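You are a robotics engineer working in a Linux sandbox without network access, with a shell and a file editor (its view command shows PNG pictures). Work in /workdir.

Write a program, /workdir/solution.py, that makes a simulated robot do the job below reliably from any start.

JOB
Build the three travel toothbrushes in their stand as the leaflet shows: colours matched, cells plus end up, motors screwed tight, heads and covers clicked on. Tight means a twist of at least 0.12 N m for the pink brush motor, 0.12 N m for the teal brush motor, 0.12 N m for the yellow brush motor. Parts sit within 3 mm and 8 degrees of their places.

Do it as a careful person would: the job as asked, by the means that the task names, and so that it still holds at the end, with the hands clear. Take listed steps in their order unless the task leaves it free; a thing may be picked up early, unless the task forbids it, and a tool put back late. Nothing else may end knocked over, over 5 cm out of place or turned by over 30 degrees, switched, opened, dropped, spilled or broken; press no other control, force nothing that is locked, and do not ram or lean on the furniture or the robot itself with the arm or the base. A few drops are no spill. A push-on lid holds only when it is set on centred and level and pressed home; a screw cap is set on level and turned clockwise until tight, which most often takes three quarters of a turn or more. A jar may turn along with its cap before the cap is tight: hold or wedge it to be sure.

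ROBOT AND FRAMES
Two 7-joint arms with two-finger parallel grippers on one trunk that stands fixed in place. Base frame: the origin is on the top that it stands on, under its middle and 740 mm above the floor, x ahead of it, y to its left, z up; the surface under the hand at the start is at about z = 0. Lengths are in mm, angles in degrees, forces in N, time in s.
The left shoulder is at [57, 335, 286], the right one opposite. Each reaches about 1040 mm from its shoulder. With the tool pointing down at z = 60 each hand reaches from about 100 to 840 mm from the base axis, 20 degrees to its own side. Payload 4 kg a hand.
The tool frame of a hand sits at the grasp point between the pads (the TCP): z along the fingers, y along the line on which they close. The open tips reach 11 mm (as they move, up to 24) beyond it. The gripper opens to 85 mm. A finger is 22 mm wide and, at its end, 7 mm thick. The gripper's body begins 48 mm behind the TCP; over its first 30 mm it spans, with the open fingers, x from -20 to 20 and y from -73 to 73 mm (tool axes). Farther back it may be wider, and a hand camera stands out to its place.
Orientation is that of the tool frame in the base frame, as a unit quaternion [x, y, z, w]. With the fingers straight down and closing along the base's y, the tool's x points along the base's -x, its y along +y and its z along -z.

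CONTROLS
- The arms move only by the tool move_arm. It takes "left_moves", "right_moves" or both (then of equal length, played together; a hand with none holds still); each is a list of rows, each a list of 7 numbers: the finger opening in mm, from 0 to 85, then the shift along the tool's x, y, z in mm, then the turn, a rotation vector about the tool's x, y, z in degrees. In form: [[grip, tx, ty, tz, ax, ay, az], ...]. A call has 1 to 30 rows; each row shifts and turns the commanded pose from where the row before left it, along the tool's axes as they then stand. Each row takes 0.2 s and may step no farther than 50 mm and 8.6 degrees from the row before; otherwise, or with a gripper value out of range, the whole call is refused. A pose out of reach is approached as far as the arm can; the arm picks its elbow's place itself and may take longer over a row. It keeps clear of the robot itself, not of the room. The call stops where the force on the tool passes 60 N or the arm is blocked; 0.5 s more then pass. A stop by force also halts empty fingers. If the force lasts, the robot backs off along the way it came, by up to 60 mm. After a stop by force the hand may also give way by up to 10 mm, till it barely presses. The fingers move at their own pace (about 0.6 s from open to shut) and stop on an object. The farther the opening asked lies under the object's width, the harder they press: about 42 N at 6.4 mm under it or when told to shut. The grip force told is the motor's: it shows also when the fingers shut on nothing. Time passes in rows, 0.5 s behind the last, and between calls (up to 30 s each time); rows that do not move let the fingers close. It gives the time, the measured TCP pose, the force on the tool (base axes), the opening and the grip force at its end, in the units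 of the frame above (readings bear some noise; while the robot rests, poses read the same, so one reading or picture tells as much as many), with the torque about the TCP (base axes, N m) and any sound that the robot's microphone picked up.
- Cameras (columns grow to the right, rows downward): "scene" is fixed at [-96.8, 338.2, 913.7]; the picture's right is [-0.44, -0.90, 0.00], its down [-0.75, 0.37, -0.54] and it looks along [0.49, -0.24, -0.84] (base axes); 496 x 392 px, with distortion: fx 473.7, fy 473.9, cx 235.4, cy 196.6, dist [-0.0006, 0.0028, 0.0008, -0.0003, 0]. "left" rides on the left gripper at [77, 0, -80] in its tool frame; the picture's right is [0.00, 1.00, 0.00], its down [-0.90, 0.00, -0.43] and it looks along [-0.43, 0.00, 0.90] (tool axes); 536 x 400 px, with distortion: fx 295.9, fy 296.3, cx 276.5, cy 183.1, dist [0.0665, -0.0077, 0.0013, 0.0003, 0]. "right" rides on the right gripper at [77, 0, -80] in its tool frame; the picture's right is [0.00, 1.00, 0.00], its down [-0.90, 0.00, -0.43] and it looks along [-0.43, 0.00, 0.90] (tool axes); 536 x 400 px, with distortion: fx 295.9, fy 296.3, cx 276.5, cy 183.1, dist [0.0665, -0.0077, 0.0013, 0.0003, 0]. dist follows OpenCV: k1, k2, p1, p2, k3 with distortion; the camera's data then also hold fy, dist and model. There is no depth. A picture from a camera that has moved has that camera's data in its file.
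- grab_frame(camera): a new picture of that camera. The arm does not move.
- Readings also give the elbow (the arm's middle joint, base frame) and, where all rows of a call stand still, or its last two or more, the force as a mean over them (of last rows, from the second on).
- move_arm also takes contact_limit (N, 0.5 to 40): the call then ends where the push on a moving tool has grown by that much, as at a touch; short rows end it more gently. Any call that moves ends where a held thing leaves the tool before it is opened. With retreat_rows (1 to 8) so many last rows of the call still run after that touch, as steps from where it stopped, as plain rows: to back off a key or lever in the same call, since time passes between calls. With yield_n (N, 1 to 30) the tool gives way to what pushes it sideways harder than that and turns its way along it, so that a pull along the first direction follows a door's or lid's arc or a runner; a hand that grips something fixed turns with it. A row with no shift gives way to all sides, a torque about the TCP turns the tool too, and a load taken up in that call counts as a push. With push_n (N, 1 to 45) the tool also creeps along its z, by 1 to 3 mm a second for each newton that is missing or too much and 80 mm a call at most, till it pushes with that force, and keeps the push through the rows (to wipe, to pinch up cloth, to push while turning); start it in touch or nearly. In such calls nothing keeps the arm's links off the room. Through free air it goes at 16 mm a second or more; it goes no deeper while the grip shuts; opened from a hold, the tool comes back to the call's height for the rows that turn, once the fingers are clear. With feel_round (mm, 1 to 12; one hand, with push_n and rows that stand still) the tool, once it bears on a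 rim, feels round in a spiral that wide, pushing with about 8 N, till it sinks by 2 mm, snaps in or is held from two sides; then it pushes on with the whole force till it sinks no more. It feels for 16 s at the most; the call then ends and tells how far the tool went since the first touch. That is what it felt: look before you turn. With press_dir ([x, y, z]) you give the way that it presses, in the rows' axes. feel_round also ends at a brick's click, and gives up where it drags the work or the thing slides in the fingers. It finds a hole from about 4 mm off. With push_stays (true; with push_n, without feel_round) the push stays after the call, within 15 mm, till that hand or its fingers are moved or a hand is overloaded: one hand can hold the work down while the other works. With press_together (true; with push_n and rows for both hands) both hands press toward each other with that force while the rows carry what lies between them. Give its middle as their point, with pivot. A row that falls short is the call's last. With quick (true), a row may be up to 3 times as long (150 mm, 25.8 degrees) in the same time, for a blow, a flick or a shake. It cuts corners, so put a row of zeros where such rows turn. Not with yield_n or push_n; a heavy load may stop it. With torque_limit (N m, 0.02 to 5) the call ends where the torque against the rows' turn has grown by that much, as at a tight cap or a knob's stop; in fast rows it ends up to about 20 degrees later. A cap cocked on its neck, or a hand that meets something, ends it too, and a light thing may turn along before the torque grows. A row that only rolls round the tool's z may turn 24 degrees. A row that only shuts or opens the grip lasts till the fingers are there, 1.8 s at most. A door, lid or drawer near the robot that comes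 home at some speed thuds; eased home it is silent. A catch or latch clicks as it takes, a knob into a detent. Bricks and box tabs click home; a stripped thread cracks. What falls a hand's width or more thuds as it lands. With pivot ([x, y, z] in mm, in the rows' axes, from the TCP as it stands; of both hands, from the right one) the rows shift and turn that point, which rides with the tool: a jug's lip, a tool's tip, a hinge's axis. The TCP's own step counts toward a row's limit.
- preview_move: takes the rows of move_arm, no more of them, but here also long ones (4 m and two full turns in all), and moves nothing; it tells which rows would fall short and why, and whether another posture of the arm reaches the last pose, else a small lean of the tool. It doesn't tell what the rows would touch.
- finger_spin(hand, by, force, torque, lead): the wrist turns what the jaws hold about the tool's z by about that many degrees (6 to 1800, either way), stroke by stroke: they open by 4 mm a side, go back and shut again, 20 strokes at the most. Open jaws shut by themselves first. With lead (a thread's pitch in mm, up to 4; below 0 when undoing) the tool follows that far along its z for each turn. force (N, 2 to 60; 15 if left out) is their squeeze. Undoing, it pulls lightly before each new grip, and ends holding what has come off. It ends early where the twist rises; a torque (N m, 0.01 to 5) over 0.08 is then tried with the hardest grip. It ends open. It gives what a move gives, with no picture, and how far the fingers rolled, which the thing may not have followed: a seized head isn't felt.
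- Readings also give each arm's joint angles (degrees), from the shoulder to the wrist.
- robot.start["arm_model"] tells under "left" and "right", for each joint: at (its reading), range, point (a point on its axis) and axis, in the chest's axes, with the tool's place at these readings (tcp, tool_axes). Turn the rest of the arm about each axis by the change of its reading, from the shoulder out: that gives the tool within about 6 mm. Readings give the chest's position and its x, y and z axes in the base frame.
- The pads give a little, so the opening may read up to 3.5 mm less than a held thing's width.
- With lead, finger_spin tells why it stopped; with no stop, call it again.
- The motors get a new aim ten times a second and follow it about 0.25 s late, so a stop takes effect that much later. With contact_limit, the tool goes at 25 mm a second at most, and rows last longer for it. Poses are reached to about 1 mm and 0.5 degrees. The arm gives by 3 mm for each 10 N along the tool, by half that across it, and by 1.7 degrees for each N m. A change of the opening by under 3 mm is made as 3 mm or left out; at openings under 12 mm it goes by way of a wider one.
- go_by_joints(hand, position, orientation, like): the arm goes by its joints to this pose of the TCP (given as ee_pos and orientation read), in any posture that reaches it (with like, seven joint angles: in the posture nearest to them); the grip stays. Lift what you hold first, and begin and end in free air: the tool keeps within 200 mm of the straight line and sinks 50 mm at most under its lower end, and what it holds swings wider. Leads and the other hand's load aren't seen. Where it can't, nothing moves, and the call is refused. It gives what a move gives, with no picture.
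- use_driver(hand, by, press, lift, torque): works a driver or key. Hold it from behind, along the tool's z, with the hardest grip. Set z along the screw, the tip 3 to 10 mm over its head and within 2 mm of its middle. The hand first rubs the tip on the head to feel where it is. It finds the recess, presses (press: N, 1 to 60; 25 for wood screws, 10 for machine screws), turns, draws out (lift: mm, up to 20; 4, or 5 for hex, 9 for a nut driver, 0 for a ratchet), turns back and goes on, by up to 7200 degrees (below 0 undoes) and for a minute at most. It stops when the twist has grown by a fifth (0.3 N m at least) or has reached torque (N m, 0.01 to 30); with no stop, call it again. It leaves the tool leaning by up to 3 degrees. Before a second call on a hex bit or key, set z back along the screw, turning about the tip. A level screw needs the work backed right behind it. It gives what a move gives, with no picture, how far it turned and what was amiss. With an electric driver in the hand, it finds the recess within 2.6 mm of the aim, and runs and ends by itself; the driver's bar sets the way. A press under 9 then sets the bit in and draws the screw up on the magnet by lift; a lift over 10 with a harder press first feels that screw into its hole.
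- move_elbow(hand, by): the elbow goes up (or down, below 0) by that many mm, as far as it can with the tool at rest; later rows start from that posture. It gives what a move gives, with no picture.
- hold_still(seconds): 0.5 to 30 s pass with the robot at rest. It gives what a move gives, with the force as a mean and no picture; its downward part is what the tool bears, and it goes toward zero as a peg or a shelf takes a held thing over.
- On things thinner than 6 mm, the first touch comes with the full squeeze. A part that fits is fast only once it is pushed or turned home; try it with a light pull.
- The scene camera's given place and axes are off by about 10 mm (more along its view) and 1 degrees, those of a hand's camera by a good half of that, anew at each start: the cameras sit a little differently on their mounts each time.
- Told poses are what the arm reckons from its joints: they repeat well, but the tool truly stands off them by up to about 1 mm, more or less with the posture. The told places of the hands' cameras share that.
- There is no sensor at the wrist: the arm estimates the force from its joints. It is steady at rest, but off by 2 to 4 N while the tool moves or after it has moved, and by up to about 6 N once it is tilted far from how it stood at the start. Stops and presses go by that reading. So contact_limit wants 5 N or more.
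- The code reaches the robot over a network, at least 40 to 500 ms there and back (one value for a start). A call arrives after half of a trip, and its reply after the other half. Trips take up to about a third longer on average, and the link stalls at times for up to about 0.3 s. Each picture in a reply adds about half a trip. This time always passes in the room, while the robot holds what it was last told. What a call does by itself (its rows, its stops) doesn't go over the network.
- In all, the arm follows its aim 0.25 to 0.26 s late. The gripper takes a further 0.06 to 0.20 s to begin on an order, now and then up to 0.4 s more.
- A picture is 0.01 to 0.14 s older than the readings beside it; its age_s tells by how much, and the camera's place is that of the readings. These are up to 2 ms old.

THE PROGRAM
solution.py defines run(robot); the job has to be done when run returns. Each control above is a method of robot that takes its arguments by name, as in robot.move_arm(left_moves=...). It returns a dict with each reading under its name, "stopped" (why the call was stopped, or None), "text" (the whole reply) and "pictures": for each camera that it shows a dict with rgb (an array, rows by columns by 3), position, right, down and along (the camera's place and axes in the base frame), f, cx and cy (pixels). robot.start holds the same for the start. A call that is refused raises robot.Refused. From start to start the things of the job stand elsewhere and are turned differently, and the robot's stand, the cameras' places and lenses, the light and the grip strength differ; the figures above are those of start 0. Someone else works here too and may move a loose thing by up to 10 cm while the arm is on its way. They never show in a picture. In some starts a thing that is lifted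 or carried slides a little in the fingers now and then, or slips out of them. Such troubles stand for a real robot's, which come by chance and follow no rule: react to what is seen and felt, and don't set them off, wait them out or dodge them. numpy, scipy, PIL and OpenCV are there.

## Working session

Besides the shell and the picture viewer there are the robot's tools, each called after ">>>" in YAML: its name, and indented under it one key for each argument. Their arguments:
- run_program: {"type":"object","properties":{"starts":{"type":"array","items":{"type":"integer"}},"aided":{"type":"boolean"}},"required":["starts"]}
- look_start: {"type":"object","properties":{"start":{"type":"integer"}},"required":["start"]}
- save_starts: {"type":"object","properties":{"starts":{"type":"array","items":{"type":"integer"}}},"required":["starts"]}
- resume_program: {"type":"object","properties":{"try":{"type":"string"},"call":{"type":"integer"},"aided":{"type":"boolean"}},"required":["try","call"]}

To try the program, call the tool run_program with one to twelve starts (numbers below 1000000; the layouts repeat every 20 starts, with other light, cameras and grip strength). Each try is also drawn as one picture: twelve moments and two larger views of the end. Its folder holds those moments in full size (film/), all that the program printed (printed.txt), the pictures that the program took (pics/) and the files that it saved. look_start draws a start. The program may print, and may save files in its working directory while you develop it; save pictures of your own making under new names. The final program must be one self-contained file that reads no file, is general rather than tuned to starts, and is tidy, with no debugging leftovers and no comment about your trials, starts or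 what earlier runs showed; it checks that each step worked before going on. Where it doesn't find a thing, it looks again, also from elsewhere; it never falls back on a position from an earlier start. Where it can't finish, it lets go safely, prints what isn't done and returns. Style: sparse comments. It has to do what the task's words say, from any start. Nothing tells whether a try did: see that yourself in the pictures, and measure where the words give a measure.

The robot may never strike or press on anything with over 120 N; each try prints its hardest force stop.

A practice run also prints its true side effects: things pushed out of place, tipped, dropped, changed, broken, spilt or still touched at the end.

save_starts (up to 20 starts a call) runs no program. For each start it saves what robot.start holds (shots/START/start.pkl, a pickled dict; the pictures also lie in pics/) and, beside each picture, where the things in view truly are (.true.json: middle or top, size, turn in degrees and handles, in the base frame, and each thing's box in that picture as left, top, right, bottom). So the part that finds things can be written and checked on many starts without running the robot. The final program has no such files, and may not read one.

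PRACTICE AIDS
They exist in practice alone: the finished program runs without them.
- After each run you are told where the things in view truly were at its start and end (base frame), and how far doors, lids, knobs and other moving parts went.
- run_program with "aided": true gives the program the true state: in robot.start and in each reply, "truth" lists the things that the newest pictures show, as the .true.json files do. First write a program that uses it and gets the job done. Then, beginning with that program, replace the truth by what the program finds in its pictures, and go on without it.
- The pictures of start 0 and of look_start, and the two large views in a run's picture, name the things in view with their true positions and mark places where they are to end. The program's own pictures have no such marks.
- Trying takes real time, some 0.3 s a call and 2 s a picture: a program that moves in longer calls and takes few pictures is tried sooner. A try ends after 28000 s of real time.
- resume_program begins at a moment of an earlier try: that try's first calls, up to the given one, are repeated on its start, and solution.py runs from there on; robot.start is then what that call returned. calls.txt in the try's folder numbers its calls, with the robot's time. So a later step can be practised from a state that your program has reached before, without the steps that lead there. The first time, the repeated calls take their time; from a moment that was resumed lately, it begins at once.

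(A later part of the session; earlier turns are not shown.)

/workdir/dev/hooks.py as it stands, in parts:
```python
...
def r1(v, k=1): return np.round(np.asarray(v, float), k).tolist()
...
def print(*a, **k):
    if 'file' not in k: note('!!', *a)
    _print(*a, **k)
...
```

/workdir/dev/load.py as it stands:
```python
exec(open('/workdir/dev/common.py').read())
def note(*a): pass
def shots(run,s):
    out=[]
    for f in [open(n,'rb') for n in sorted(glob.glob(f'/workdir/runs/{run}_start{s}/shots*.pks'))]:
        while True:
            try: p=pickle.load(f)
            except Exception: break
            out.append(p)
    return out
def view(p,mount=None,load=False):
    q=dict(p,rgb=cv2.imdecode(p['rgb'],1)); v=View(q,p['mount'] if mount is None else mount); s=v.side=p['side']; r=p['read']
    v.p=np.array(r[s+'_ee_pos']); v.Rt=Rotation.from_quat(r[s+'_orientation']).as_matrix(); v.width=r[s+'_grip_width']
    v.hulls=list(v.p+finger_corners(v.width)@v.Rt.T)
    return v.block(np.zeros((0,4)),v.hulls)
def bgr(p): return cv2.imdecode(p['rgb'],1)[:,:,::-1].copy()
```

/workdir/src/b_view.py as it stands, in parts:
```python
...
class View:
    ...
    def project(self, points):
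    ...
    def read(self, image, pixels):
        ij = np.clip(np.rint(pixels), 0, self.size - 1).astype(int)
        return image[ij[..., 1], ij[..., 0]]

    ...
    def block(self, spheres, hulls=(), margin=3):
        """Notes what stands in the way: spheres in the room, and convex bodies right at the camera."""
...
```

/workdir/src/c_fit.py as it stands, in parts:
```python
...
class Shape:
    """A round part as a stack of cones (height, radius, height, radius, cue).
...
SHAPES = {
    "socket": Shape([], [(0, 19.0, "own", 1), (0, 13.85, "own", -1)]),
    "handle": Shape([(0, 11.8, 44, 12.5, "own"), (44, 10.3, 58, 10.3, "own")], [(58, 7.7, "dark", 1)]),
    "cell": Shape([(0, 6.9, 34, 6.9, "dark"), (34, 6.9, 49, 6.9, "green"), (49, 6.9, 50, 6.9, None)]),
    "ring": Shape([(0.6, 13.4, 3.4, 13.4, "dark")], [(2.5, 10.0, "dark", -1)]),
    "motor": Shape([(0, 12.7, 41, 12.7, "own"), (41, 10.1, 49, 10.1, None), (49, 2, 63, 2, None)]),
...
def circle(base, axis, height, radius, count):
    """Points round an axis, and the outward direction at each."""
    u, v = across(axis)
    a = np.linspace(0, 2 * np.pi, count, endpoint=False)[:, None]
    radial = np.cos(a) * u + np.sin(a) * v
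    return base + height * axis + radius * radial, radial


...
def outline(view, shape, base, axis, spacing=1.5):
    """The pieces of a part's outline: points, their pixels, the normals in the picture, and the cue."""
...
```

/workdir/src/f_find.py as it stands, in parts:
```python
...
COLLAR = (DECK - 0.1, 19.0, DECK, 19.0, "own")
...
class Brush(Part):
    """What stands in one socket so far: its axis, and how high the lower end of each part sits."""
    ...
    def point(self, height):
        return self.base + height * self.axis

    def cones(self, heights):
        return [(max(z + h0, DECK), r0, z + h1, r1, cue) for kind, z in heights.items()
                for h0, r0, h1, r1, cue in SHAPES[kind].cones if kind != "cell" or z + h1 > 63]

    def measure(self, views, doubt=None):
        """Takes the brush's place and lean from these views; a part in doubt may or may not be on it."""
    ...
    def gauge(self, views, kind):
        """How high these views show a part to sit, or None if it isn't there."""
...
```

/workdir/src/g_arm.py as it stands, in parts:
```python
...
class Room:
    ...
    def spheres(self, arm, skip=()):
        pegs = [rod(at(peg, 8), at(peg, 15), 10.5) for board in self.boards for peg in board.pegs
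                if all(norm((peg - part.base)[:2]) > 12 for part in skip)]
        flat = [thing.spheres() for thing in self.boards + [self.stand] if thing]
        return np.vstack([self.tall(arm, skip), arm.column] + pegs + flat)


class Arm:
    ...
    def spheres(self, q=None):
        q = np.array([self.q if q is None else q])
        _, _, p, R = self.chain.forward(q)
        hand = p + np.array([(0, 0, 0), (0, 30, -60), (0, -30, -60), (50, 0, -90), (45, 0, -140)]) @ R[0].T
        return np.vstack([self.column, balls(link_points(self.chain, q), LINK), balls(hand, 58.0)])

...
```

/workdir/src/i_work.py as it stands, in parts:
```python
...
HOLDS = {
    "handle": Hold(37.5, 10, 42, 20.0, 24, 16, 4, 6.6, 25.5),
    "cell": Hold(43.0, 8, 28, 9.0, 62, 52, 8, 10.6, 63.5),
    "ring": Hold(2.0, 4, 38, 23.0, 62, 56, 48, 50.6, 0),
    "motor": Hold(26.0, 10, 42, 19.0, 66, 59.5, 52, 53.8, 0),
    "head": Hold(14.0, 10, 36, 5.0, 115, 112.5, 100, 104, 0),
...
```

```bash
cd /workdir && for f in $(grep -l -E "insert cover .* height (9[5-9]|10[0-9])\." runs/03[04]_*/log.txt runs/02[6-9]_*/log.txt); do echo "#### $f"; grep -E -B9 -A12 "insert cover .* height (9[7-9]|10[0-9])\." $f | cut -c1-220 | head -30; done 2>/dev/null | head -170
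```

```text
#### runs/030_start114/log.txt
[2557|137|1254]   plan pink cover right 3.6 True
[2573|137|1261]    refind pink cover [482.6, -77.8, 14.1] [0.87, -0.5, 0.02] 0.78 0.79
[2579|137|1265]    at grasp [-0.1, -0.2, -0.2] 0.68 0.71 lean -58.9
[2582|137|1266]    width 25.1 19.7
[2601|138|1276]    measure pink brush [508.4, 72.8, 168.5] [0.5, 0.1] 0.85 255
[2608|138|1280]    load [1.1, 0.4, -0.8, -0.1, 0.0, -0.2, 0.1] amount 0.18 match 0.78 0.7 117 width 25.1
[2613|138|1284]    TRUE load off (tool) [0.7, 0.1, 1.3] tilt 1 vs 0.5
[2613|138|1284]    TRUE [('handle', [-0.2, 0.4], 4.0, 0, -154.0), ('ring', [-0.3, 0.4], 48.0, 0, -149.0), ('cell', [0.8, -0.6], 8.0, 0, 35.0), ('motor', [-0.6, 0.3], 52.0, 0, -173.0), ('head', [-1.1, 0.2], 100.0, 0, -131
[2623|139|1287]    felt [515.1, 62.8, 167.4] [-0.2, -0.5, -0.9] [3.8, -2.6, 1.2]
[2623|139|1287]    insert cover (0, 0) height 97.3 [3.8, -2.6, 1.2]
[2644|139|1298]    measure pink brush [508.3, 73.7, 176.8] [0.5, 0.4] 0.8 323
[2644|139|1298]    gauge cover 92.2 0.85 165
[2644|139|1298]    TRUE [('handle', [-0.1, 0.3], 4.0, 0, -154.0), ('ring', [-0.2, 0.2], 48.0, 0, -149.0), ('cell', [0.9, 0.3], 8.0, 0, 35.0), ('motor', [-0.5, -0.0], 52.0, 0, -173.0), ('head', [-0.9, -0.4], 100.0, 0, -13
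[2659|139|1307]    push [509.2, 74.6, 200.8] [1.2, -1.5, 4.1]
[2661|139|1308]    push [509.9, 75.1, 200.7] [0.9, -1.9, 10.6]
[2662|139|1309] call move_arm ['heard: snap']
[2662|139|1309]    push [510.3, 74.9, 199.9] [0.9, -0.8, 14.4]
[2679|140|1319]    measure pink brush [508.3, 74.4, 177.2] [0.5, 0.6] 0.79 323
[2679|140|1319]    gauge cover 91.2 0.85 165
[2679|140|1319]    TRUE [('handle', [-0.0, -0.0], 4.0, 0, -154.0), ('ring', [-0.2, 0.8], 48.0, 0, -149.0), ('cell', [1.0, -0.0], 8.0, 0, 34.0), ('motor', [-0.5, -0.5], 52.0, 0, -173.0), ('head', [-0.9, -1.0], 100.0, 0, -
[2679|140|1319] checkpoint 1319
[2679|140|1319] !! DONE
#### runs/030_start126/log.txt
#### runs/034_start18/log.txt
[2022|126|1147]   plan pink cover left 3.4 True
[2033|127|1153]    refind pink cover [302.0, 7.2, 13.1] [0.66, -0.75, -0.02] 0.82 0.79
[2045|127|1161]    at grasp [0.0, -0.3, -0.7] 0.81 0.82 lean 61.4
[2047|127|1162]    width 25.5 17.6
[2064|128|1172]    measure pink brush [304.4, 132.2, 168.1] [-0.4, 0.3] 0.95 337
[2069|128|1176]    load [0.3, -0.2, 0.0, -0.0, -2.1, 0.0, 0.3] amount 0.26 match 0.84 0.85 94 width 25.5
[2074|128|1181]    TRUE load off (tool) [-0.1, 0.2, 0.8] tilt 1 vs 0.2
[2074|128|1181]    TRUE [('handle', [-0.3, 0.6], 4.0, 0, -30.0), ('cell', [-0.3, 0.6], 8.0, 0, -119.0), ('ring', [-0.2, 0.5], 48.0, 0, -98.0), ('motor', [0.1, 0.3], 52.0, 0, -143.0), ('head', [0.4, -0.0], 100.0, 1, -150.
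[2084|128|1184]    felt [298.6, 120.7, 168.4] [-0.4, -0.5, -0.1] [-1.6, 2.2, 10.8]
[2084|128|1184]    insert cover (0, 0) height 100.3 [-1.6, 2.2, 10.8]
[2095|129|1193]    measure pink brush [304.8, 132.0, 176.9] [-0.2, 0.3] 0.91 309
[2095|129|1193]    gauge cover 99.4 0.9 166
[2095|129|1193]    TRUE [('handle', [-0.2, 0.7], 4.0, 0, -29.0), ('cell', [-0.2, 0.7], 8.0, 0, -119.0), ('ring', [-0.2, 0.6], 48.0, 0, -98.0), ('motor', [-0.1, 0.4], 52.0, 0, -143.0), ('head', [0.1, 0.2], 100.0, 1, -150.
[2108|129|1202]    push [303.9, 131.9, 207.3] [0.1, 0.7, 12.2]
[2109|129|1203]    push [305.3, 131.7, 207.5] [-0.7, 0.8, 20.4]
[2110|129|1204]    push [305.2, 131.6, 207.4] [-0.5, 1.5, 29.0]
[2112|129|1205]    push [304.8, 131.4, 207.3] [-0.7, 1.1, 34.6]
[2113|129|1206] call move_arm ['heard: snap', 'stopped in row 4 (left hand): the force on the tool passed its limit at 95 N (the readings are from after the stop); the commanded']
[2113|129|1206] !! pink brush, cover: the left arm was stopped: stopped in row 4 (left hand): the force on the tool passed its limit at 95 N (the readings are from after the stop); the commanded pose is now the measured 
[2113|129|1206] 
[2131|129|1215]    measure pink brush [304.5, 132.0, 183.2] [-0.2, 0.3] 0.82 291
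[2131|129|1215]    gauge cover 90.8 0.86 166
#### runs/034_start201/log.txt
#### runs/034_start202/log.txt
[2800|148|1575]    refind teal cover [398.7, 104.5, 14.0] [0.99, -0.11, -0.03] 0.68 0.65
[2800|149|1575]    found [398.9, 104.6, 13.6] [0.99, -0.11, -0.03] 0.72 0.65
[2810|150|1580]    at grasp [0.9, 0.0, -0.7] 0.47 0.61 lean 61.5
[2812|150|1581]    width 25.3 19.0
[2832|151|1592]    measure teal brush [463.9, -143.7, 168.6] [-0.2, -0.1] 0.71 276
[2840|151|1596]    load [-0.4, -0.2, -0.6, 0.1, -1.1, -0.2, -0.1] amount 0.22 match 0.5 0.64 94 width 25.3
[2844|151|1601]    TRUE load off (tool) [-0.7, 0.1, -0.2] tilt 2 vs 0.1
[2844|151|1601]    TRUE [('handle', [-0.5, -0.6], 4.0, 0, 45.0), ('cell', [-0.5, -0.6], 8.0, 0, 141.0), ('ring', [-0.4, -0.6], 48.0, 0, -151.0), ('motor', [-0.2, -0.5], 52.0, 0, 21.0), ('head', [-0.0, -0.4], 100.0, 0, -1
[2854|151|1604]    felt [464.5, -131.8, 167.9] [0.5, 0.5, -0.1] [-1.7, 2.2, 5.9]
[2854|151|1604]    insert cover (0, 0) height 99.5 [-1.7, 2.2, 5.9]
[2867|152|1613]    measure teal brush [463.2, -143.1, 176.2] [-0.3, 0.2] 0.65 271
[2867|152|1613]    gauge cover 91.8 0.2 170
[2867|152|1613]    TRUE [('handle', [0.1, -0.4], 4.0, 0, 45.0), ('cell', [0.1, -0.4], 8.0, 0, 140.0), ('ring', [0.2, -0.4], 48.0, 0, -151.0), ('motor', [0.3, -0.6], 52.0, 0, 21.0), ('head', [0.6, -0.8], 100.0, 0, -139.0)
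[2867|152|1613] !! teal brush, cover: it isn't on the brush
[2867|152|1613] 
[2876|152|1621]    measure teal brush [462.8, -143.0, 176.6] [-0.5, 0.2] 0.76 323
[2876|152|1621]    gauge cover 99.1 0.67 168
[2876|152|1621]    TRUE [('handle', [-0.2, -0.6], 4.0, 0, 45.0), ('cell', [-0.2, -0.6], 8.0, 0, 140.0), ('ring', [-0.0, -0.6], 48.0, 0, -151.0), ('motor', [0.3, -0.7], 52.0, 0, 21.0), ('head', [0.8, -0.9], 100.0, 0, -139
[2886|152|1627]    push [462.4, -143.6, 207.8] [-0.9, -1.1, 5.0]
[2888|152|1628]    push [462.4, -143.4, 207.7] [-0.1, -0.9, 10.7]
[2889|152|1629]    push [462.0, -143.6, 207.6] [0.1, -1.0, 16.1]
[2890|152|1630]    push [462.2, -143.5, 207.6] [-0.8, 0.4, 21.3]
#### runs/034_start204/log.txt
[2081|144|1139]   plan yellow cover left 3.5 True
[2092|144|1145]    refind yellow cover [446.5, 162.3, 13.5] [-0.05, 1.0, -0.02] 0.9 0.78
[2106|145|1153]    at grasp [-0.3, 0.1, -0.7] 0.78 0.8 lean 61.2
[2108|145|1154]    width 25.6 17.4
[2123|145|1164]    measure yellow brush [316.1, 23.3, 168.6] [-0.4, -0.4] 0.89 340
[2128|146|1168]    load [-0.1, -0.4, 0.9, 0.0, -3.6, -0.1, 0.3] amount 0.45 match 0.79 0.83 94 width 25.2
[2131|146|1171]    TRUE load off (tool) [40.7, 22.0, 97.3] tilt 0 vs 0.6
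[2131|146|1171]    TRUE [('cell', [-0.0, -1.3], 8.0, 0, -111.0), ('ring', [0.1, -1.2], 48.0, 0, 153.0), ('handle', [-1.0, -1.3], 4.0, 0, -39.0)]
[2141|146|1174]    felt [310.0, 11.4, 169.6] [-0.2, -0.1, -0.2] [0.8, -2.9, 10.1]
[2141|146|1174]    insert cover (0, 0) height 100.1 [0.8, -2.9, 10.1]
[2153|146|1183]    measure yellow brush [316.4, 23.7, 177.0] [-0.3, -0.2] 0.87 347
[2153|146|1183]    gauge cover 99.5 0.85 168
[2153|146|1183]    TRUE [('cell', [-0.1, -1.1], 8.0, 0, -111.0), ('ring', [-0.0, -1.1], 48.0, 0, 153.0), ('handle', [-0.1, -1.1], 4.0, 0, -39.0)]
[2167|147|1192]    push [316.5, 23.9, 207.7] [2.8, -2.3, 9.0]
[2169|147|1193]    push [316.7, 23.5, 207.6] [2.9, -2.0, 17.0]
[2170|147|1194]    push [316.3, 23.1, 207.6] [2.9, -1.1, 24.2]
[2172|147|1195] call move_arm ['heard: snap']
[2172|147|1195]    push [314.9, 23.6, 199.8] [1.0, -1.6, 16.7]
[2184|147|1204]    measure yellow brush [317.7, 23.9, 183.3] [0.2, -0.1] 0.82 322
[2184|147|1204]    gauge cover 91.1 0.86 167
[2184|147|1204]    TRUE [('cell', [-0.0, -1.2], 8.0, 0, -110.0), ('ring', [0.9, -1.1], 48.0, 0, 153.0), ('handle', [-0.0, -1.2], 4.0, 0, -39.0)]
[2184|147|1204] checkpoint 1204
#### runs/028_start102/log.txt
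[2433|125|1166]   plan pink cover right 4.3 True
[2448|126|1173]    refind pink cover [319.5, -20.7, 13.6] [0.96, -0.29, -0.02] 0.79 0.8
[2460|126|1179]    at grasp [0.7, 0.2, -0.6] 0.76 0.78 lean 61.2
[2462|126|1180]    width 25.5 17.4
[2484|127|1190]    measure pink brush [534.4, -151.9, 168.7] [0.2, -0.2] 0.89 342
[2491|127|1194]    load [0.3, -0.4, 0.1, 0.0, -2.5, -0.1, 0.2] amount 0.31 match 0.8 0.81 94 width 25.2
[2497|127|1199]    TRUE load off (tool) [-0.7, 0.5, 0.4] tilt 1 vs 0.1
[2497|127|1199]    TRUE [('handle', [1.0, 0.4], 4.0, 0, -64.0), ('cell', [0.0, 1.4], 8.0, 0, -167.0), ('ring', [1.0, 1.4], 48.0, 0, 159.0), ('motor', [0.9, 0.6], 52.0, 0, 81.0), ('head', [0.7, 0.8], 100.0, 0, -97.0), ('c
[2508|127|1202]    felt [534.7, -138.0, 168.2] [0.2, 0.8, 0.0] [5.7, 2.0, 3.7]
[2508|127|1202]    insert cover (0, 0) height 99.4 [5.7, 2.0, 3.7]
[2526|128|1211]    measure pink brush [534.5, -151.4, 168.4] [0.3, -0.1] 0.89 341
[2533|128|1215]    load [-0.2, -0.3, -0.1, 0.0, -1.2, -0.1, 0.2] amount 0.15 match 0.8 0.82 94 width 25.2
[2539|128|1220]    TRUE load off (tool) [-0.9, 0.0, -0.1] tilt 0 vs 0.1
[2539|128|1220]    TRUE [('handle', [1.2, 0.2], 4.0, 0, -63.0), ('cell', [0.2, 1.2], 8.0, 0, -167.0), ('ring', [1.1, 1.2], 48.0, 0, 159.0), ('motor', [1.0, 0.3], 52.0, 0, 81.0), ('head', [0.7, 0.3], 100.0, 0, -96.0), ('c
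[2548|128|1222]    insert cover (0, 0) height 93.3 [4.8, 2.3, -1.8]
[2562|129|1231]    measure pink brush [534.8, -152.1, 176.3] [0.3, -0.2] 0.88 305
[2562|129|1231]    gauge cover 92.7 0.82 170
[2562|129|1231]    TRUE [('handle', [1.0, 0.7], 4.0, 0, -63.0), ('cell', [0.0, 1.7], 8.0, 0, -167.0), ('ring', [0.9, 1.8], 48.0, 0, 159.0), ('motor', [0.7, 0.9], 52.0, 0, 81.0), ('head', [0.4, 1.0], 100.0, 0, -96.0), ('c
[2580|129|1240]    push [535.4, -152.2, 200.1] [1.5, -1.2, 6.4]
[2581|129|1241]    push [536.5, -152.5, 200.2] [1.3, -1.1, 12.3]
[2583|129|1242]    push [536.2, -152.5, 200.1] [1.4, -1.0, 18.4]
[2585|129|1243] call move_arm ['heard: snap']
#### runs/028_start106/log.txt
[1901|117|1156]   plan pink cover right 4.2 True
[1928|118|1165]    refind pink cover [310.2, 218.3, 13.5] [-0.97, -0.25, 0.01] 0.87 0.81
[1937|118|1172]    at grasp [-0.8, 0.3, -0.3] 0.65 0.7 lean -59.2
[1939|118|1173]    width 25.7 18.2
[1953|119|1183]    measure pink brush [439.2, 59.8, 167.9] [-0.1, -0.2] 0.84 263
[1958|120|1187]    load [0.0, 0.1, -0.7, 0.0, -1.0, 0.0, -0.0] amount 0.14 match 0.79 0.69 108 width 25.7
[1960|120|1190]    TRUE load off (tool) [1.1, 0.1, -0.5] tilt 1 vs 0.2
[1960|120|1190]    TRUE [('handle', [0.6, 0.8], 4.0, 0, -169.0), ('ring', [-0.4, 0.9], 48.0, 0, 179.0), ('cell', [0.6, -0.2], 8.0, 0, -150.0), ('motor', [0.7, 1.0], 52.0, 0, -121.0), ('head', [0.7, 1.1], 100.0, 0, 178.0)
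[1970|120|1193]    felt [450.9, 48.8, 168.0] [-0.4, 0.5, 0.0] [-1.4, 0.5, 7.6]
[1970|120|1193]    insert cover (0, 0) height 98.8 [-1.4, 0.5, 7.6]
[1983|121|1202]    measure pink brush [439.0, 60.4, 168.1] [-0.2, 0.1] 0.86 261
[1988|121|1206]    load [-0.1, -0.2, -0.8, 0.0, -0.8, 0.0, 0.0] amount 0.21 match 0.79 0.72 107 width 25.7
[1992|121|1211]    TRUE load off (tool) [0.9, 0.1, -0.6] tilt 1 vs 0.1
[1992|121|1211]    TRUE [('handle', [0.6, 0.8], 4.0, 0, -169.0), ('ring', [-0.4, 0.8], 48.0, 0, 178.0), ('cell', [0.6, -0.2], 8.0, 0, -150.0), ('motor', [0.7, 0.7], 52.0, 0, -121.0), ('head', [0.9, 0.7], 100.0, 1, 177.0)
[2000|121|1213]    insert cover (0, 0) height 93.1 [-1.7, 0.6, 1.2]
[2016|122|1224]    measure pink brush [440.2, 61.3, 177.0] [0.3, 0.0] 0.81 301
[2016|122|1224]    gauge cover 91.8 0.85 168
[2016|122|1224]    TRUE [('handle', [0.5, -0.3], 4.0, 0, -169.0), ('ring', [-0.6, -0.3], 48.0, 0, 178.0), ('cell', [0.5, -1.3], 8.0, 0, -150.0), ('motor', [0.2, -0.3], 52.0, 0, -121.0), ('head', [-0.0, -0.3], 100.0, 0, 1
[2028|122|1233]    push [440.5, 61.7, 201.1] [-1.2, -2.3, 6.1]
[2029|122|1234]    push [440.9, 61.2, 200.9] [-1.3, -1.9, 11.9]
[2030|122|1235] call move_arm ['heard: snap']
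[2030|122|1235]    push [440.7, 60.9, 199.6] [-1.8, -2.4, 16.6]
```

```bash
cd /workdir && for s in 205 202 16; do echo "### $s"; grep -E -B5 -A6 "isn't between" runs/034_start$s/log.txt | grep -v TRUE | cut -c1-170; done; echo; grep -E -B30 "motor: it doesn't go home" runs/034_start202/log.txt | grep -v -E "push|stroke" | cut -c1-230;  grep -E "gauge motor|== motor" runs/034_start202/log.txt
```

```text
### 205
[1436|156|736] checkpoint 736
[1436|156|736] == motor teal brush
[1436|157|736]   plan teal motor right 3.2 True
[1458|158|745]    refind teal motor [259.5, 228.1, 13.0] [0.93, -0.38, 0.02] 0.91 0.93
[1469|159|752]    at grasp [0.0, 0.0, 0.0] 0.0 0.0 lean 43.7
[1469|159|752] !! teal brush, motor: the teal motor isn't between the fingers
[1469|159|752] 
[1485|160|763]    measure teal brush [446.4, 80.6, 115.1] [-0.2, -0.0] 0.99 193
[1485|160|763]    gauge motor 52.6 0.11 133
[1485|160|763]   plan teal motor right 2.9 True
[1500|161|770]    refind teal motor [259.5, 228.1, 13.0] [-0.93, 0.38, -0.02] 0.0 0.0
### 202
[805|84|469] checkpoint 469
[805|84|469] == motor teal brush
[805|85|469]   plan teal motor left 3.5 True
[824|85|477]    refind teal motor [254.4, 298.5, 13.2] [0.29, 0.95, 0.07] 0.85 0.88
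[838|86|482]    at grasp [0.0, 0.0, 0.0] 0.0 0.0 lean 41.0
[838|86|482] !! teal brush, motor: the teal motor isn't between the fingers
[838|86|482] 
[856|86|492]    measure teal brush [464.2, -143.7, 115.3] [-0.3, 0.2] 0.99 191
[856|86|492]    gauge motor 51.7 0.08 132
[856|87|492]   plan teal motor left 3.3 True
[869|87|499]    refind teal motor [254.4, 298.5, 13.2] [0.29, 0.95, 0.07] 0.0 0.0
### 16
[876|89|482]    width 25.6 24.5
[880|92|485]    set down 3.3 [431.9, 244.7, 27.2]
[901|93|492]   plan teal motor right 2.9 True
[927|94|499]    refind teal motor [438.4, 239.7, 13.1] [0.86, -0.51, 0.02] 0.74 0.88
[939|94|507]    at grasp [0.0, 0.0, -0.0] 0.0 0.0 lean 58.7
[939|94|507] !! teal brush, motor: the teal motor isn't between the fingers
[939|94|507] 
[956|94|516]    measure teal brush [443.9, 59.7, 115.6] [-0.3, 0.6] 0.99 192
[956|94|516]    gauge motor 52.3 0.14 132
[956|95|516]   plan teal motor right 3.1 True
[973|95|522]    refind teal motor [438.4, 239.7, 13.1] [0.86, -0.51, 0.02] 0.0 0.0

[1586|98|867]    measure teal brush [461.8, -140.5, 117.7] [-1.3, 2.0] 0.93 192
[1586|98|867]    gauge motor 54.0 0.84 132
[1586|98|867]    TRUE [('handle', [0.3, 0.4], 4.0, 0, 37.0), ('cell', [0.3, 0.4], 8.0, 0, 132.0), ('ring', [0.7, -0.2], 48.0, 0, -157.0), ('motor', [1.4, -1.3], 52.0, 0, 16.0)]
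[1586|98|867] !! teal brush, motor: it doesn't go home
[805|84|469] == motor teal brush
[856|86|492]    gauge motor 51.7 0.08 132
[939|92|546]    gauge motor 56.5 0.92 132
[1108|93|630]    gauge motor 54.1 0.82 133
[1271|95|712]    gauge motor 54.4 0.81 133
[1430|97|791]    gauge motor 54.6 0.8 133
[1586|98|867]    gauge motor 54.0 0.84 132
[1594|98|875]    gauge motor 52.9 0.83 132
[1757|100|957]    gauge motor 53.1 0.87 132
[1757|100|957] == motor pink brush
[1829|102|1003]    gauge motor 55.7 1.0 132
[1985|103|1087]    gauge motor 52.2 0.93 132
[1985|103|1087] == motor yellow brush
[2030|106|1113]    gauge motor 51.8 0.09 132
[2199|118|1205]    gauge motor 55.4 0.99 132
[2402|121|1328]    gauge motor 51.7 1.0 132
```

```bash
cd /workdir && sed -n 75,215p src/c_fit.py; cat src/b_view.py; cat dev/common.py | head -40
```

```text
        if cue in (None, "clear"):
            continue
        for h, r, end in ((h0, r0, -1), (h1, r1, 1)):
            points, radial = circle(base, axis, h, r, int(2 * np.pi * r / spacing))
            facing = (unit(view.eye - points) * radial).sum(1)
            end_seen = (o @ axis - h) * end > 0
            if end_seen and cue == "green" and end > 0:
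                keep, outward = facing > 0.25, -radial
            else:
                keep, outward = (facing < 0 if end_seen else facing > 0), radial
            if not (end_seen and end < 0 and k > 0):
                add(points[keep], np.cross(axis, radial)[keep], outward[keep], cue, k)
        c = (r0 + (r1 - r0) * (o @ axis - h0) / (h1 - h0)) / max(norm(flat), 1e-6)
        if abs(c) < 0.9:
            s = np.linspace(0, 1, max(2, int((h1 - h0) / spacing)) + 2)[1:-1, None]
            for way in (-1, 1):
                radial = c * unit(flat) + way * np.sqrt(1 - c * c) * np.cross(axis, unit(flat))
                a, b = base + h0 * axis + r0 * radial, base + h1 * axis + r1 * radial
                add(a + s * (b - a), np.tile(b - a, (len(s), 1)) / 50, np.tile(radial, (len(s), 1)), cue, k)
    for h, r, cue, sign in shape.rims:
        if o @ axis > h:
            points, radial = circle(base, axis, h, r, int(2 * np.pi * r / spacing))
            owner = max((k for k, c in enumerate(shape.cones) if c[0] <= h <= c[2] and r < c[1]), default=None)
            add(points, np.cross(axis, radial), sign * radial, cue, owner)
    return pieces


def find_edges(view, cue, pixels, normals, reach):
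    """Along each normal, the offset and height of the cue's steepest fall."""
    s = np.arange(-reach - 3.0, reach + 3.01, 0.5)
    q = pixels[:, None] + s[None, :, None] * normals[:, None]
    profile = sum(weight * map_coordinates(view.rgb[..., k], [q[..., 1], q[..., 0]], float, order=1, mode="nearest")
                  for k, weight in enumerate(CUES[cue]))
    fall, s = profile[:, :-4] - profile[:, 4:], s[2:-2]
    best = (fall * np.where(abs(s) <= reach, 1 - 0.4 * (s / reach) ** 2, 0)).argmax(1)
    height = fall[np.arange(len(best)), best]
    weight = np.clip(fall - 0.5 * height[:, None], 0, None) * (abs(s - s[best][:, None]) <= 2)
    return (weight * s).sum(1) / (weight.sum(1) + 1e-9), height


class Fit:
    """A part's pose from its outline in some views.

    spread holds how far the first guess may be off: shifts along, then turns about, the axes of
    frame. A seventh unknown is how much blur widens the part in the pictures.
    """

    def __init__(self, views, shape, colour, base, axis, spread, frame=np.eye(3), reach=8.0, pivot=None):
        base, axis = np.array(base, float), unit(axis)
        pivot = shape.middle if pivot is None else pivot
        spread = np.maximum(np.r_[spread, 0.15], 1e-3)
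        self.moved, self.match, self.count, self.edges = np.zeros(7), 0.0, 0, []
        while True:
            centre = base + pivot * axis
            rows, gaps, found, self.edges = [], [], [], []
            for view in views:
                for points, pixels, normals, cue in outline(view, shape, base, axis):
                    ok = view.sees(points, pixels)
                    if not ok.any():
                        continue
                    points, normals = points[ok], normals[ok]
                    pixels = pixels[ok]
                    gap, height = find_edges(view, colour if cue == "own" else cue, pixels, normals, reach)
                    steps = list(frame.T) + [np.cross(np.radians(e), points - centre) for e in frame.T]
                    moves = view.project(np.array([points + 0.01 * d for d in steps])) - pixels
                    rows.append(np.vstack([(moves * normals).sum(2) / 0.01, np.ones(len(gap))]).T)
                    gaps.append(gap - self.moved[6])
                    found.append(height > 8)
                    edge = pixels + gap[:, None] * normals
                    self.edges.append([a[found[-1]] for a in (points, edge, normals)])
            if not rows:
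                break
            rows, gaps, found = np.vstack(rows), np.concatenate(gaps), np.concatenate(found)
            step = np.zeros(7)
            for scale in (reach, reach / 2, reach / 4, reach / 4):
                weight = 2.0 * found / (1 + ((gaps - rows @ step) / scale) ** 2) ** 2 / max(1, reach / 2)
                normal = rows.T @ (rows * weight[:, None]) + np.diag(spread ** -2)
                step = np.linalg.solve(normal, rows.T @ (weight * gaps) - self.moved / spread ** 2)
            self.moved += step
            axis = Rotation.from_rotvec(frame @ step[3:6], degrees=True).apply(axis)
            base = centre + frame @ step[:3] - pivot * axis
            self.count = len(gaps)
            self.match = float((found & (abs(gaps - rows @ step) < 0.9)).mean())
            if reach <= 2.0:
                break
            reach = max(2.0, reach * 0.62)
        self.base, self.axis = base, axis


def likeness(views, shape, colour, base, axis):
    """How well the colours in the pictures overlap with those that the part would show, from 0 to 1."""
    scores = []
    for view in views:
        rims = [view.project(np.vstack([circle(base, axis, h0, r0, 20)[0], circle(base, axis, h1, r1, 20)[0]]))
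                for h0, r0, h1, r1, _ in shape.cones]
        middle = base + shape.middle * axis
        border = int(4 * view.focal[0] / norm(middle - view.eye)) + 1
        low = np.maximum(np.vstack(rims).min(0).astype(int) - border, 0)
        high = np.minimum(np.vstack(rims).max(0).astype(int) + border + 1, view.size)
        if (high - low < 5).any() or not view.sees(middle, view.project(middle)):
            continue
        window = slice(low[1], high[1]), slice(low[0], high[0])

        def filled(pixels):
            mask = np.zeros((high - low)[::-1], np.uint8)
            return cv2.fillConvexPoly(mask, cv2.convexHull(np.int32((pixels - low) * 16)), 1, 8, 4) > 0

        drawn = {cue: np.zeros((high - low)[::-1], np.float32) for *_, cue in shape.cones if cue not in (None, "clear")}
        judged = np.zeros((high - low)[::-1], np.uint8)
        level = (view.eye - base) @ axis
        for cone, rim in sorted(zip(shape.cones, rims), key=lambda c: -abs(c[0][0] + c[0][2] - 2 * level)):
            mask = filled(rim)
            judged |= mask
            for cue, image in drawn.items():
                image[mask] = np.maximum(image[mask], 0.5) if cone[4] == "clear" else cone[4] == cue
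        for h, r, cue, sign in shape.rims:
            if sign < 0:
                drawn[cue][filled(view.project(circle(base, axis, h, r, 20)[0]))] = 0
        judged = cv2.dilate(judged, cv2.getStructuringElement(cv2.MORPH_ELLIPSE, (2 * border + 1,) * 2)) > 0
        judged &= view.depth[window] > norm(middle - view.eye)
        both = either = 1e-6
        for cue, image in drawn.items():
            seen = np.float32(view.tint(colour if cue == "own" else cue)[window])
            if cue == "dark":
                seen = seen * (1 - view.tint("green")[window])
            image = cv2.GaussianBlur(image, (0, 0), 0.8)
            both, either = both + np.minimum(image, seen)[judged].sum(), either + np.maximum(image, seen)[judged].sum()
        scores.append(both / either)
    return float(np.mean(sorted(scores)[len(scores) // 4:])) if scores else 0.0


def shaft_shows(views, base, axis):
    """How clearly a motor's shaft stands out where it would be, from 0 to 1: this tells its ends apart."""
    h0, radius, h1 = SHAPES["motor"].cones[-1][:3]
    line, contrasts = base + np.outer(np.linspace(h0 + 3, h1 - 2, 10), axis), [0.0]
    for view in views:
        if view.sees(line, view.project(line)).all():
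            aside = np.outer(np.linspace(-2, 2, 17) * radius, unit(np.cross(axis, view.eye - line[0])))
            profile = np.median(view.read(view.hsv[2], view.project(line[:, None] + aside)), 0)
            contrasts.append(np.ptp(profile - np.linspace(profile[0], profile[-1], 17)) / (profile.mean() + 0.1))
    return float(ramp(np.mean(contrasts[1:] or contrasts), 0.05, 0.3))


# ---------------------------------------------------------------- pictures

# Mixes of red, green and blue in which a colour's edges stand out.
CUES = {
    "pink": (1.0, -1.0, 0.0),
    "teal": (-1.0, 0.5, 0.5),
    "yellow": (0.4, 0.6, -1.0),
    "green": (-0.5, 1.0, -0.5),
    "dark": (-0.33, -0.33, -0.33),
}
# The hues at which a colour begins, is full, begins to fade and ends; and its saturation when solid.
TINTS = {
    "pink": ((305, 320, 360, 374), 0.40),
    "teal": ((120, 150, 195, 210), 0.55),
    "yellow": ((36, 42, 62, 70), 0.65),
    "green": ((95, 110, 148, 160), 0.42),
    "wood": ((16, 24, 44, 52), 0.27),
}
# The brightness at which a shade begins, and at which it is full.
SHADES = {"dark": (0.6, 0.25), "black": (0.36, 0.28)}


class View:
    """A picture with its camera; mount corrects the told camera pose (turn, shift)."""

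    def __init__(self, pic, mount=np.zeros(6)):
        self.pic = pic
        self.rgb = np.asarray(pic["rgb"])
        self.size = np.array(self.rgb.shape[1::-1])
        u, _, vt = np.linalg.svd(np.column_stack([pic["right"], pic["down"], pic["along"]]))
        self.told = u @ vt
        self.focal = np.array([pic["f"], pic.get("fy", pic["f"])])
        self.centre = np.array([pic["cx"], pic["cy"]])
        self.dist = np.asarray(pic.get("dist", np.zeros(5)), float)
        self.depth = np.full(self.rgb.shape[:2], 1e4, np.float32)
        self.remount(mount)
        sample = self.rgb[::4, ::4].reshape(-1, 3).astype(float)
        top = sample.max(1)
        grey = sample[(top - sample.min(1) < 0.25 * top) & (top > 70) & (top < 250)]
        cast = np.median(grey / grey.mean(1, keepdims=True), 0) if len(grey) > 50 else np.ones(3)
        white = cast * max(np.percentile(sample.mean(1), 80), 120)
        self.hsv = cv2.split(cv2.cvtColor((self.rgb / white).astype(np.float32), cv2.COLOR_RGB2HSV))
        self.maps = {}

    def remount(self, mount):
        self.R = self.told @ Rotation.from_rotvec(mount[:3], degrees=True).as_matrix()
        self.eye = np.asarray(self.pic["position"], float) + self.told @ mount[3:]
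        return self

    def project(self, points):
        c = (np.asarray(points, float) - self.eye) @ self.R
        depth = np.maximum(c[..., 2], 1.0)
        x, y = c[..., 0] / depth, c[..., 1] / depth
        k1, k2, p1, p2, k3 = self.dist
        r2 = np.minimum(x * x + y * y, 2.0)
        f = 1 + r2 * (k1 + r2 * (k2 + r2 * k3))
        d = np.stack([x * f + 2 * p1 * x * y + p2 * (r2 + 2 * np.minimum(x * x, 2.0)),
                      y * f + p1 * (r2 + 2 * np.minimum(y * y, 2.0)) + 2 * p2 * x * y], -1)
        return d * self.focal + self.centre

    def rays(self, pixels):
        pixels = np.asarray(pixels, float)
        flat = ((pixels - self.centre) / self.focal).reshape(-1, 1, 2)
        xy = cv2.undistortPoints(flat, np.eye(3), self.dist).reshape(pixels.shape)
        return unit(np.concatenate([xy, np.ones_like(xy[..., :1])], -1) @ self.R.T)

    def read(self, image, pixels):
        ij = np.clip(np.rint(pixels), 0, self.size - 1).astype(int)
        return image[ij[..., 1], ij[..., 0]]

    def sees(self, points, pixels):
        inside = ((pixels > 3) & (pixels < self.size - 4)).all(-1)
        return inside & (norm(points - self.eye) < self.read(self.depth, pixels))

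    def block(self, spheres, hulls=(), margin=3):
        """Notes what stands in the way: spheres in the room, and convex bodies right at the camera."""
        self.depth[:] = 1e4
        ahead = (spheres[:, :3] - self.eye) @ self.R[:, 2]
        spheres, ahead = spheres[ahead > spheres[:, 3] + 5], ahead[ahead > spheres[:, 3] + 5]
        far, pixels = norm(spheres[:, :3] - self.eye), self.project(spheres[:, :3])
        size = self.focal[0] * spheres[:, 3] * np.sqrt(far / ahead) / ahead + 2
        shown = (abs(pixels - self.size / 2) < self.size / 2 + size[:, None]).all(1)
        discs = np.vstack([np.column_stack([pixels, wide * size, far - bulge * spheres[:, 3]])[shown]
                           for wide, bulge in ((1, 0.3), (0.92, 0.65), (0.7, 1))])
        for x, y, radius, depth in discs[np.argsort(-discs[:, 3])].tolist():
            cv2.circle(self.depth, (int(x), int(y)), int(radius), depth, -1)
        for corners in hulls:
            edge = cv2.convexHull(self.project(corners).astype(np.int32))
            cv2.fillConvexPoly(self.depth, edge, 0)
            cv2.polylines(self.depth, [edge], True, 0, 2 * margin)
        return self

    def tint(self, name):
        """How much each pixel has of a colour, from 0 to 1."""
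        if name not in self.maps:
            h, s, v = self.hsv
            if name in SHADES:
                amount = ramp(v, *SHADES[name])
            else:
                hues, solid = TINTS[name]
                amount = np.interp(h, hues, (0, 1, 1, 0), period=360) * ramp(s, 0.06, solid) * ramp(v, 0.08, 0.16)
            self.maps[name] = amount.astype(np.float16)
        return self.maps[name]


def agreed(views, names, points, share=0.5):
    """How much of these colours points in the room have, in the share of the views that show the least."""
    keys = np.rint(points.reshape(-1, 3) / 1.5).astype(np.int64) @ [1, 4096, 4096 ** 2]
    _, first, back = np.unique(keys, return_index=True, return_inverse=True)
    means = []
    for spots in np.array_split(points.reshape(-1, 3)[first], len(first) // 50000 + 1):
        values = np.full((len(views), len(spots)), np.inf, np.float32)
        for row, view in zip(values, views):
            pixels = view.project(spots)
            seen = view.sees(spots, pixels)
            row[seen] = np.max([view.read(view.tint(name), pixels[seen]) for name in names.split()], 0)
        count = np.isfinite(values).sum(0)
        used = np.arange(len(views))[:, None] < np.ceil(share * count)
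        mean = np.where(used, np.sort(values, 0), 0).sum(0) / np.maximum(used.sum(0), 1)
        means.append(mean * (count >= min(2, len(views))))
    return np.concatenate(means)[back].reshape(points.shape[:-1])
import pickle,time,json,glob,sys,os
sys.path.insert(0,'/workdir/dev')
for f in sorted(glob.glob('/workdir/src/*.py')): exec(compile(open(f).read(),f,'exec'))
from sheet import sheet
def start(s): return pickle.load(open(f'/workdir/shots/{s}/start.pkl','rb'))
def r1(v,k=1): return np.round(np.asarray(v,float),k).tolist()
def pic(f):
    d=json.load(open(f[:-4]+'.json')); d['rgb']=cv2.imread(f)[:,:,::-1].copy(); return d
def truth(s):
    seen={}
    for c in ['scene','left','right']:
        for t in json.load(open(f'/workdir/shots/{s}/pics/000_{c}.true.json'))['things']: seen[(t['name'],tuple(t['centre']))]=t
    return list(seen.values())
```

```bash
cd /workdir && cat > dev/t_gauge2.py <<'EOF'
exec(open('/workdir/dev/load.py').read())
def pairs(run,s):
    S=shots(run,s)
    for a,b in zip(S,S[1:]):
        if 'inspect' in a['stack'] and a['stack']==b['stack'] and a['load'] is None and a['step']==b['step'] and a['step']:
            kind,col=a['step']; br=[x for x in b['brushes'] if x[0]==col][0]
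            if kind in br[3] and all(np.allclose(x[1],y[1]) for x,y in zip(a['brushes'],b['brushes'])): yield a,b,kind,br
def brush_of(br):
    b=Brush(br[0],br[1]); b.base,b.axis,b.heights=br[1],br[2],dict(br[3]); return b
def views_of(a,b,col):
    others=[brush_of(x).spheres() for x in b['brushes'] if x[0]!=col]
    vs=[view(p) for p in (a,b)]
    return [v.block(np.vstack(others),v.hulls) for v in vs]
def draw(ps,vs,B,fit,kind,z=6):
    out=[]
    for p,v in zip(ps,vs):
        c=v.project(B.point(HOLDS[kind].seat+SHAPES[kind].middle)).astype(int); im=cv2.copyMakeBorder(bgr(p),100,100,100,100,0)
        h=60 if kind!='cover' else 90; z=360//h
        im=cv2.resize(im[c[1]+100-h:c[1]+100+h,c[0]+100-h:c[0]+100+h],None,fx=z,fy=z,interpolation=cv2.INTER_CUBIC)
        rest={o:hh for o,hh in B.heights.items() if o!=kind}
        shape=Shape(B.cones({kind:HOLDS[kind].seat}),others=[COLLAR]+B.cones(rest))
        for pts,px,n,cue in outline(v,shape,fit.base,fit.axis):
            for q in px: cv2.circle(im,tuple(((q-c+h+0.5)*z).astype(int)),1,(0,0,255),-1)
        out.append(im)
    return np.hstack(out)
if __name__=='__main__':
    run,s,n=sys.argv[1],sys.argv[2],int(sys.argv[3])
    for a,b,kind,br in pairs(run,s):
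        if b['n']==n:
            B=brush_of(br); vs=views_of(a,b,br[0]); print(B.measure(vs,kind),B.gauge(vs,kind),r1(B.fit.moved),B.fit.match)
            cv2.imwrite('/tmp/a.png',draw((a,b),vs,B,B.fit,kind))
EOF
python3 - <<'EOF'
exec(open('/workdir/dev/load.py').read())
print([ (p['n'],p['stack']) for p in shots('034',202) if 705<p['n']<714])
EOF
python3 dev/t_gauge2.py 034 202 791
```

```text
[(708, ['look_from', 'inspect', 'locate', 'examine']), (712, ['look_from', 'inspect', 'locate', 'examine'])]
True 54.583405628121135 [-0.0, -0.8, 2.6, 1.8, 1.7, 0.0, -0.2] 0.7969924812030075
```

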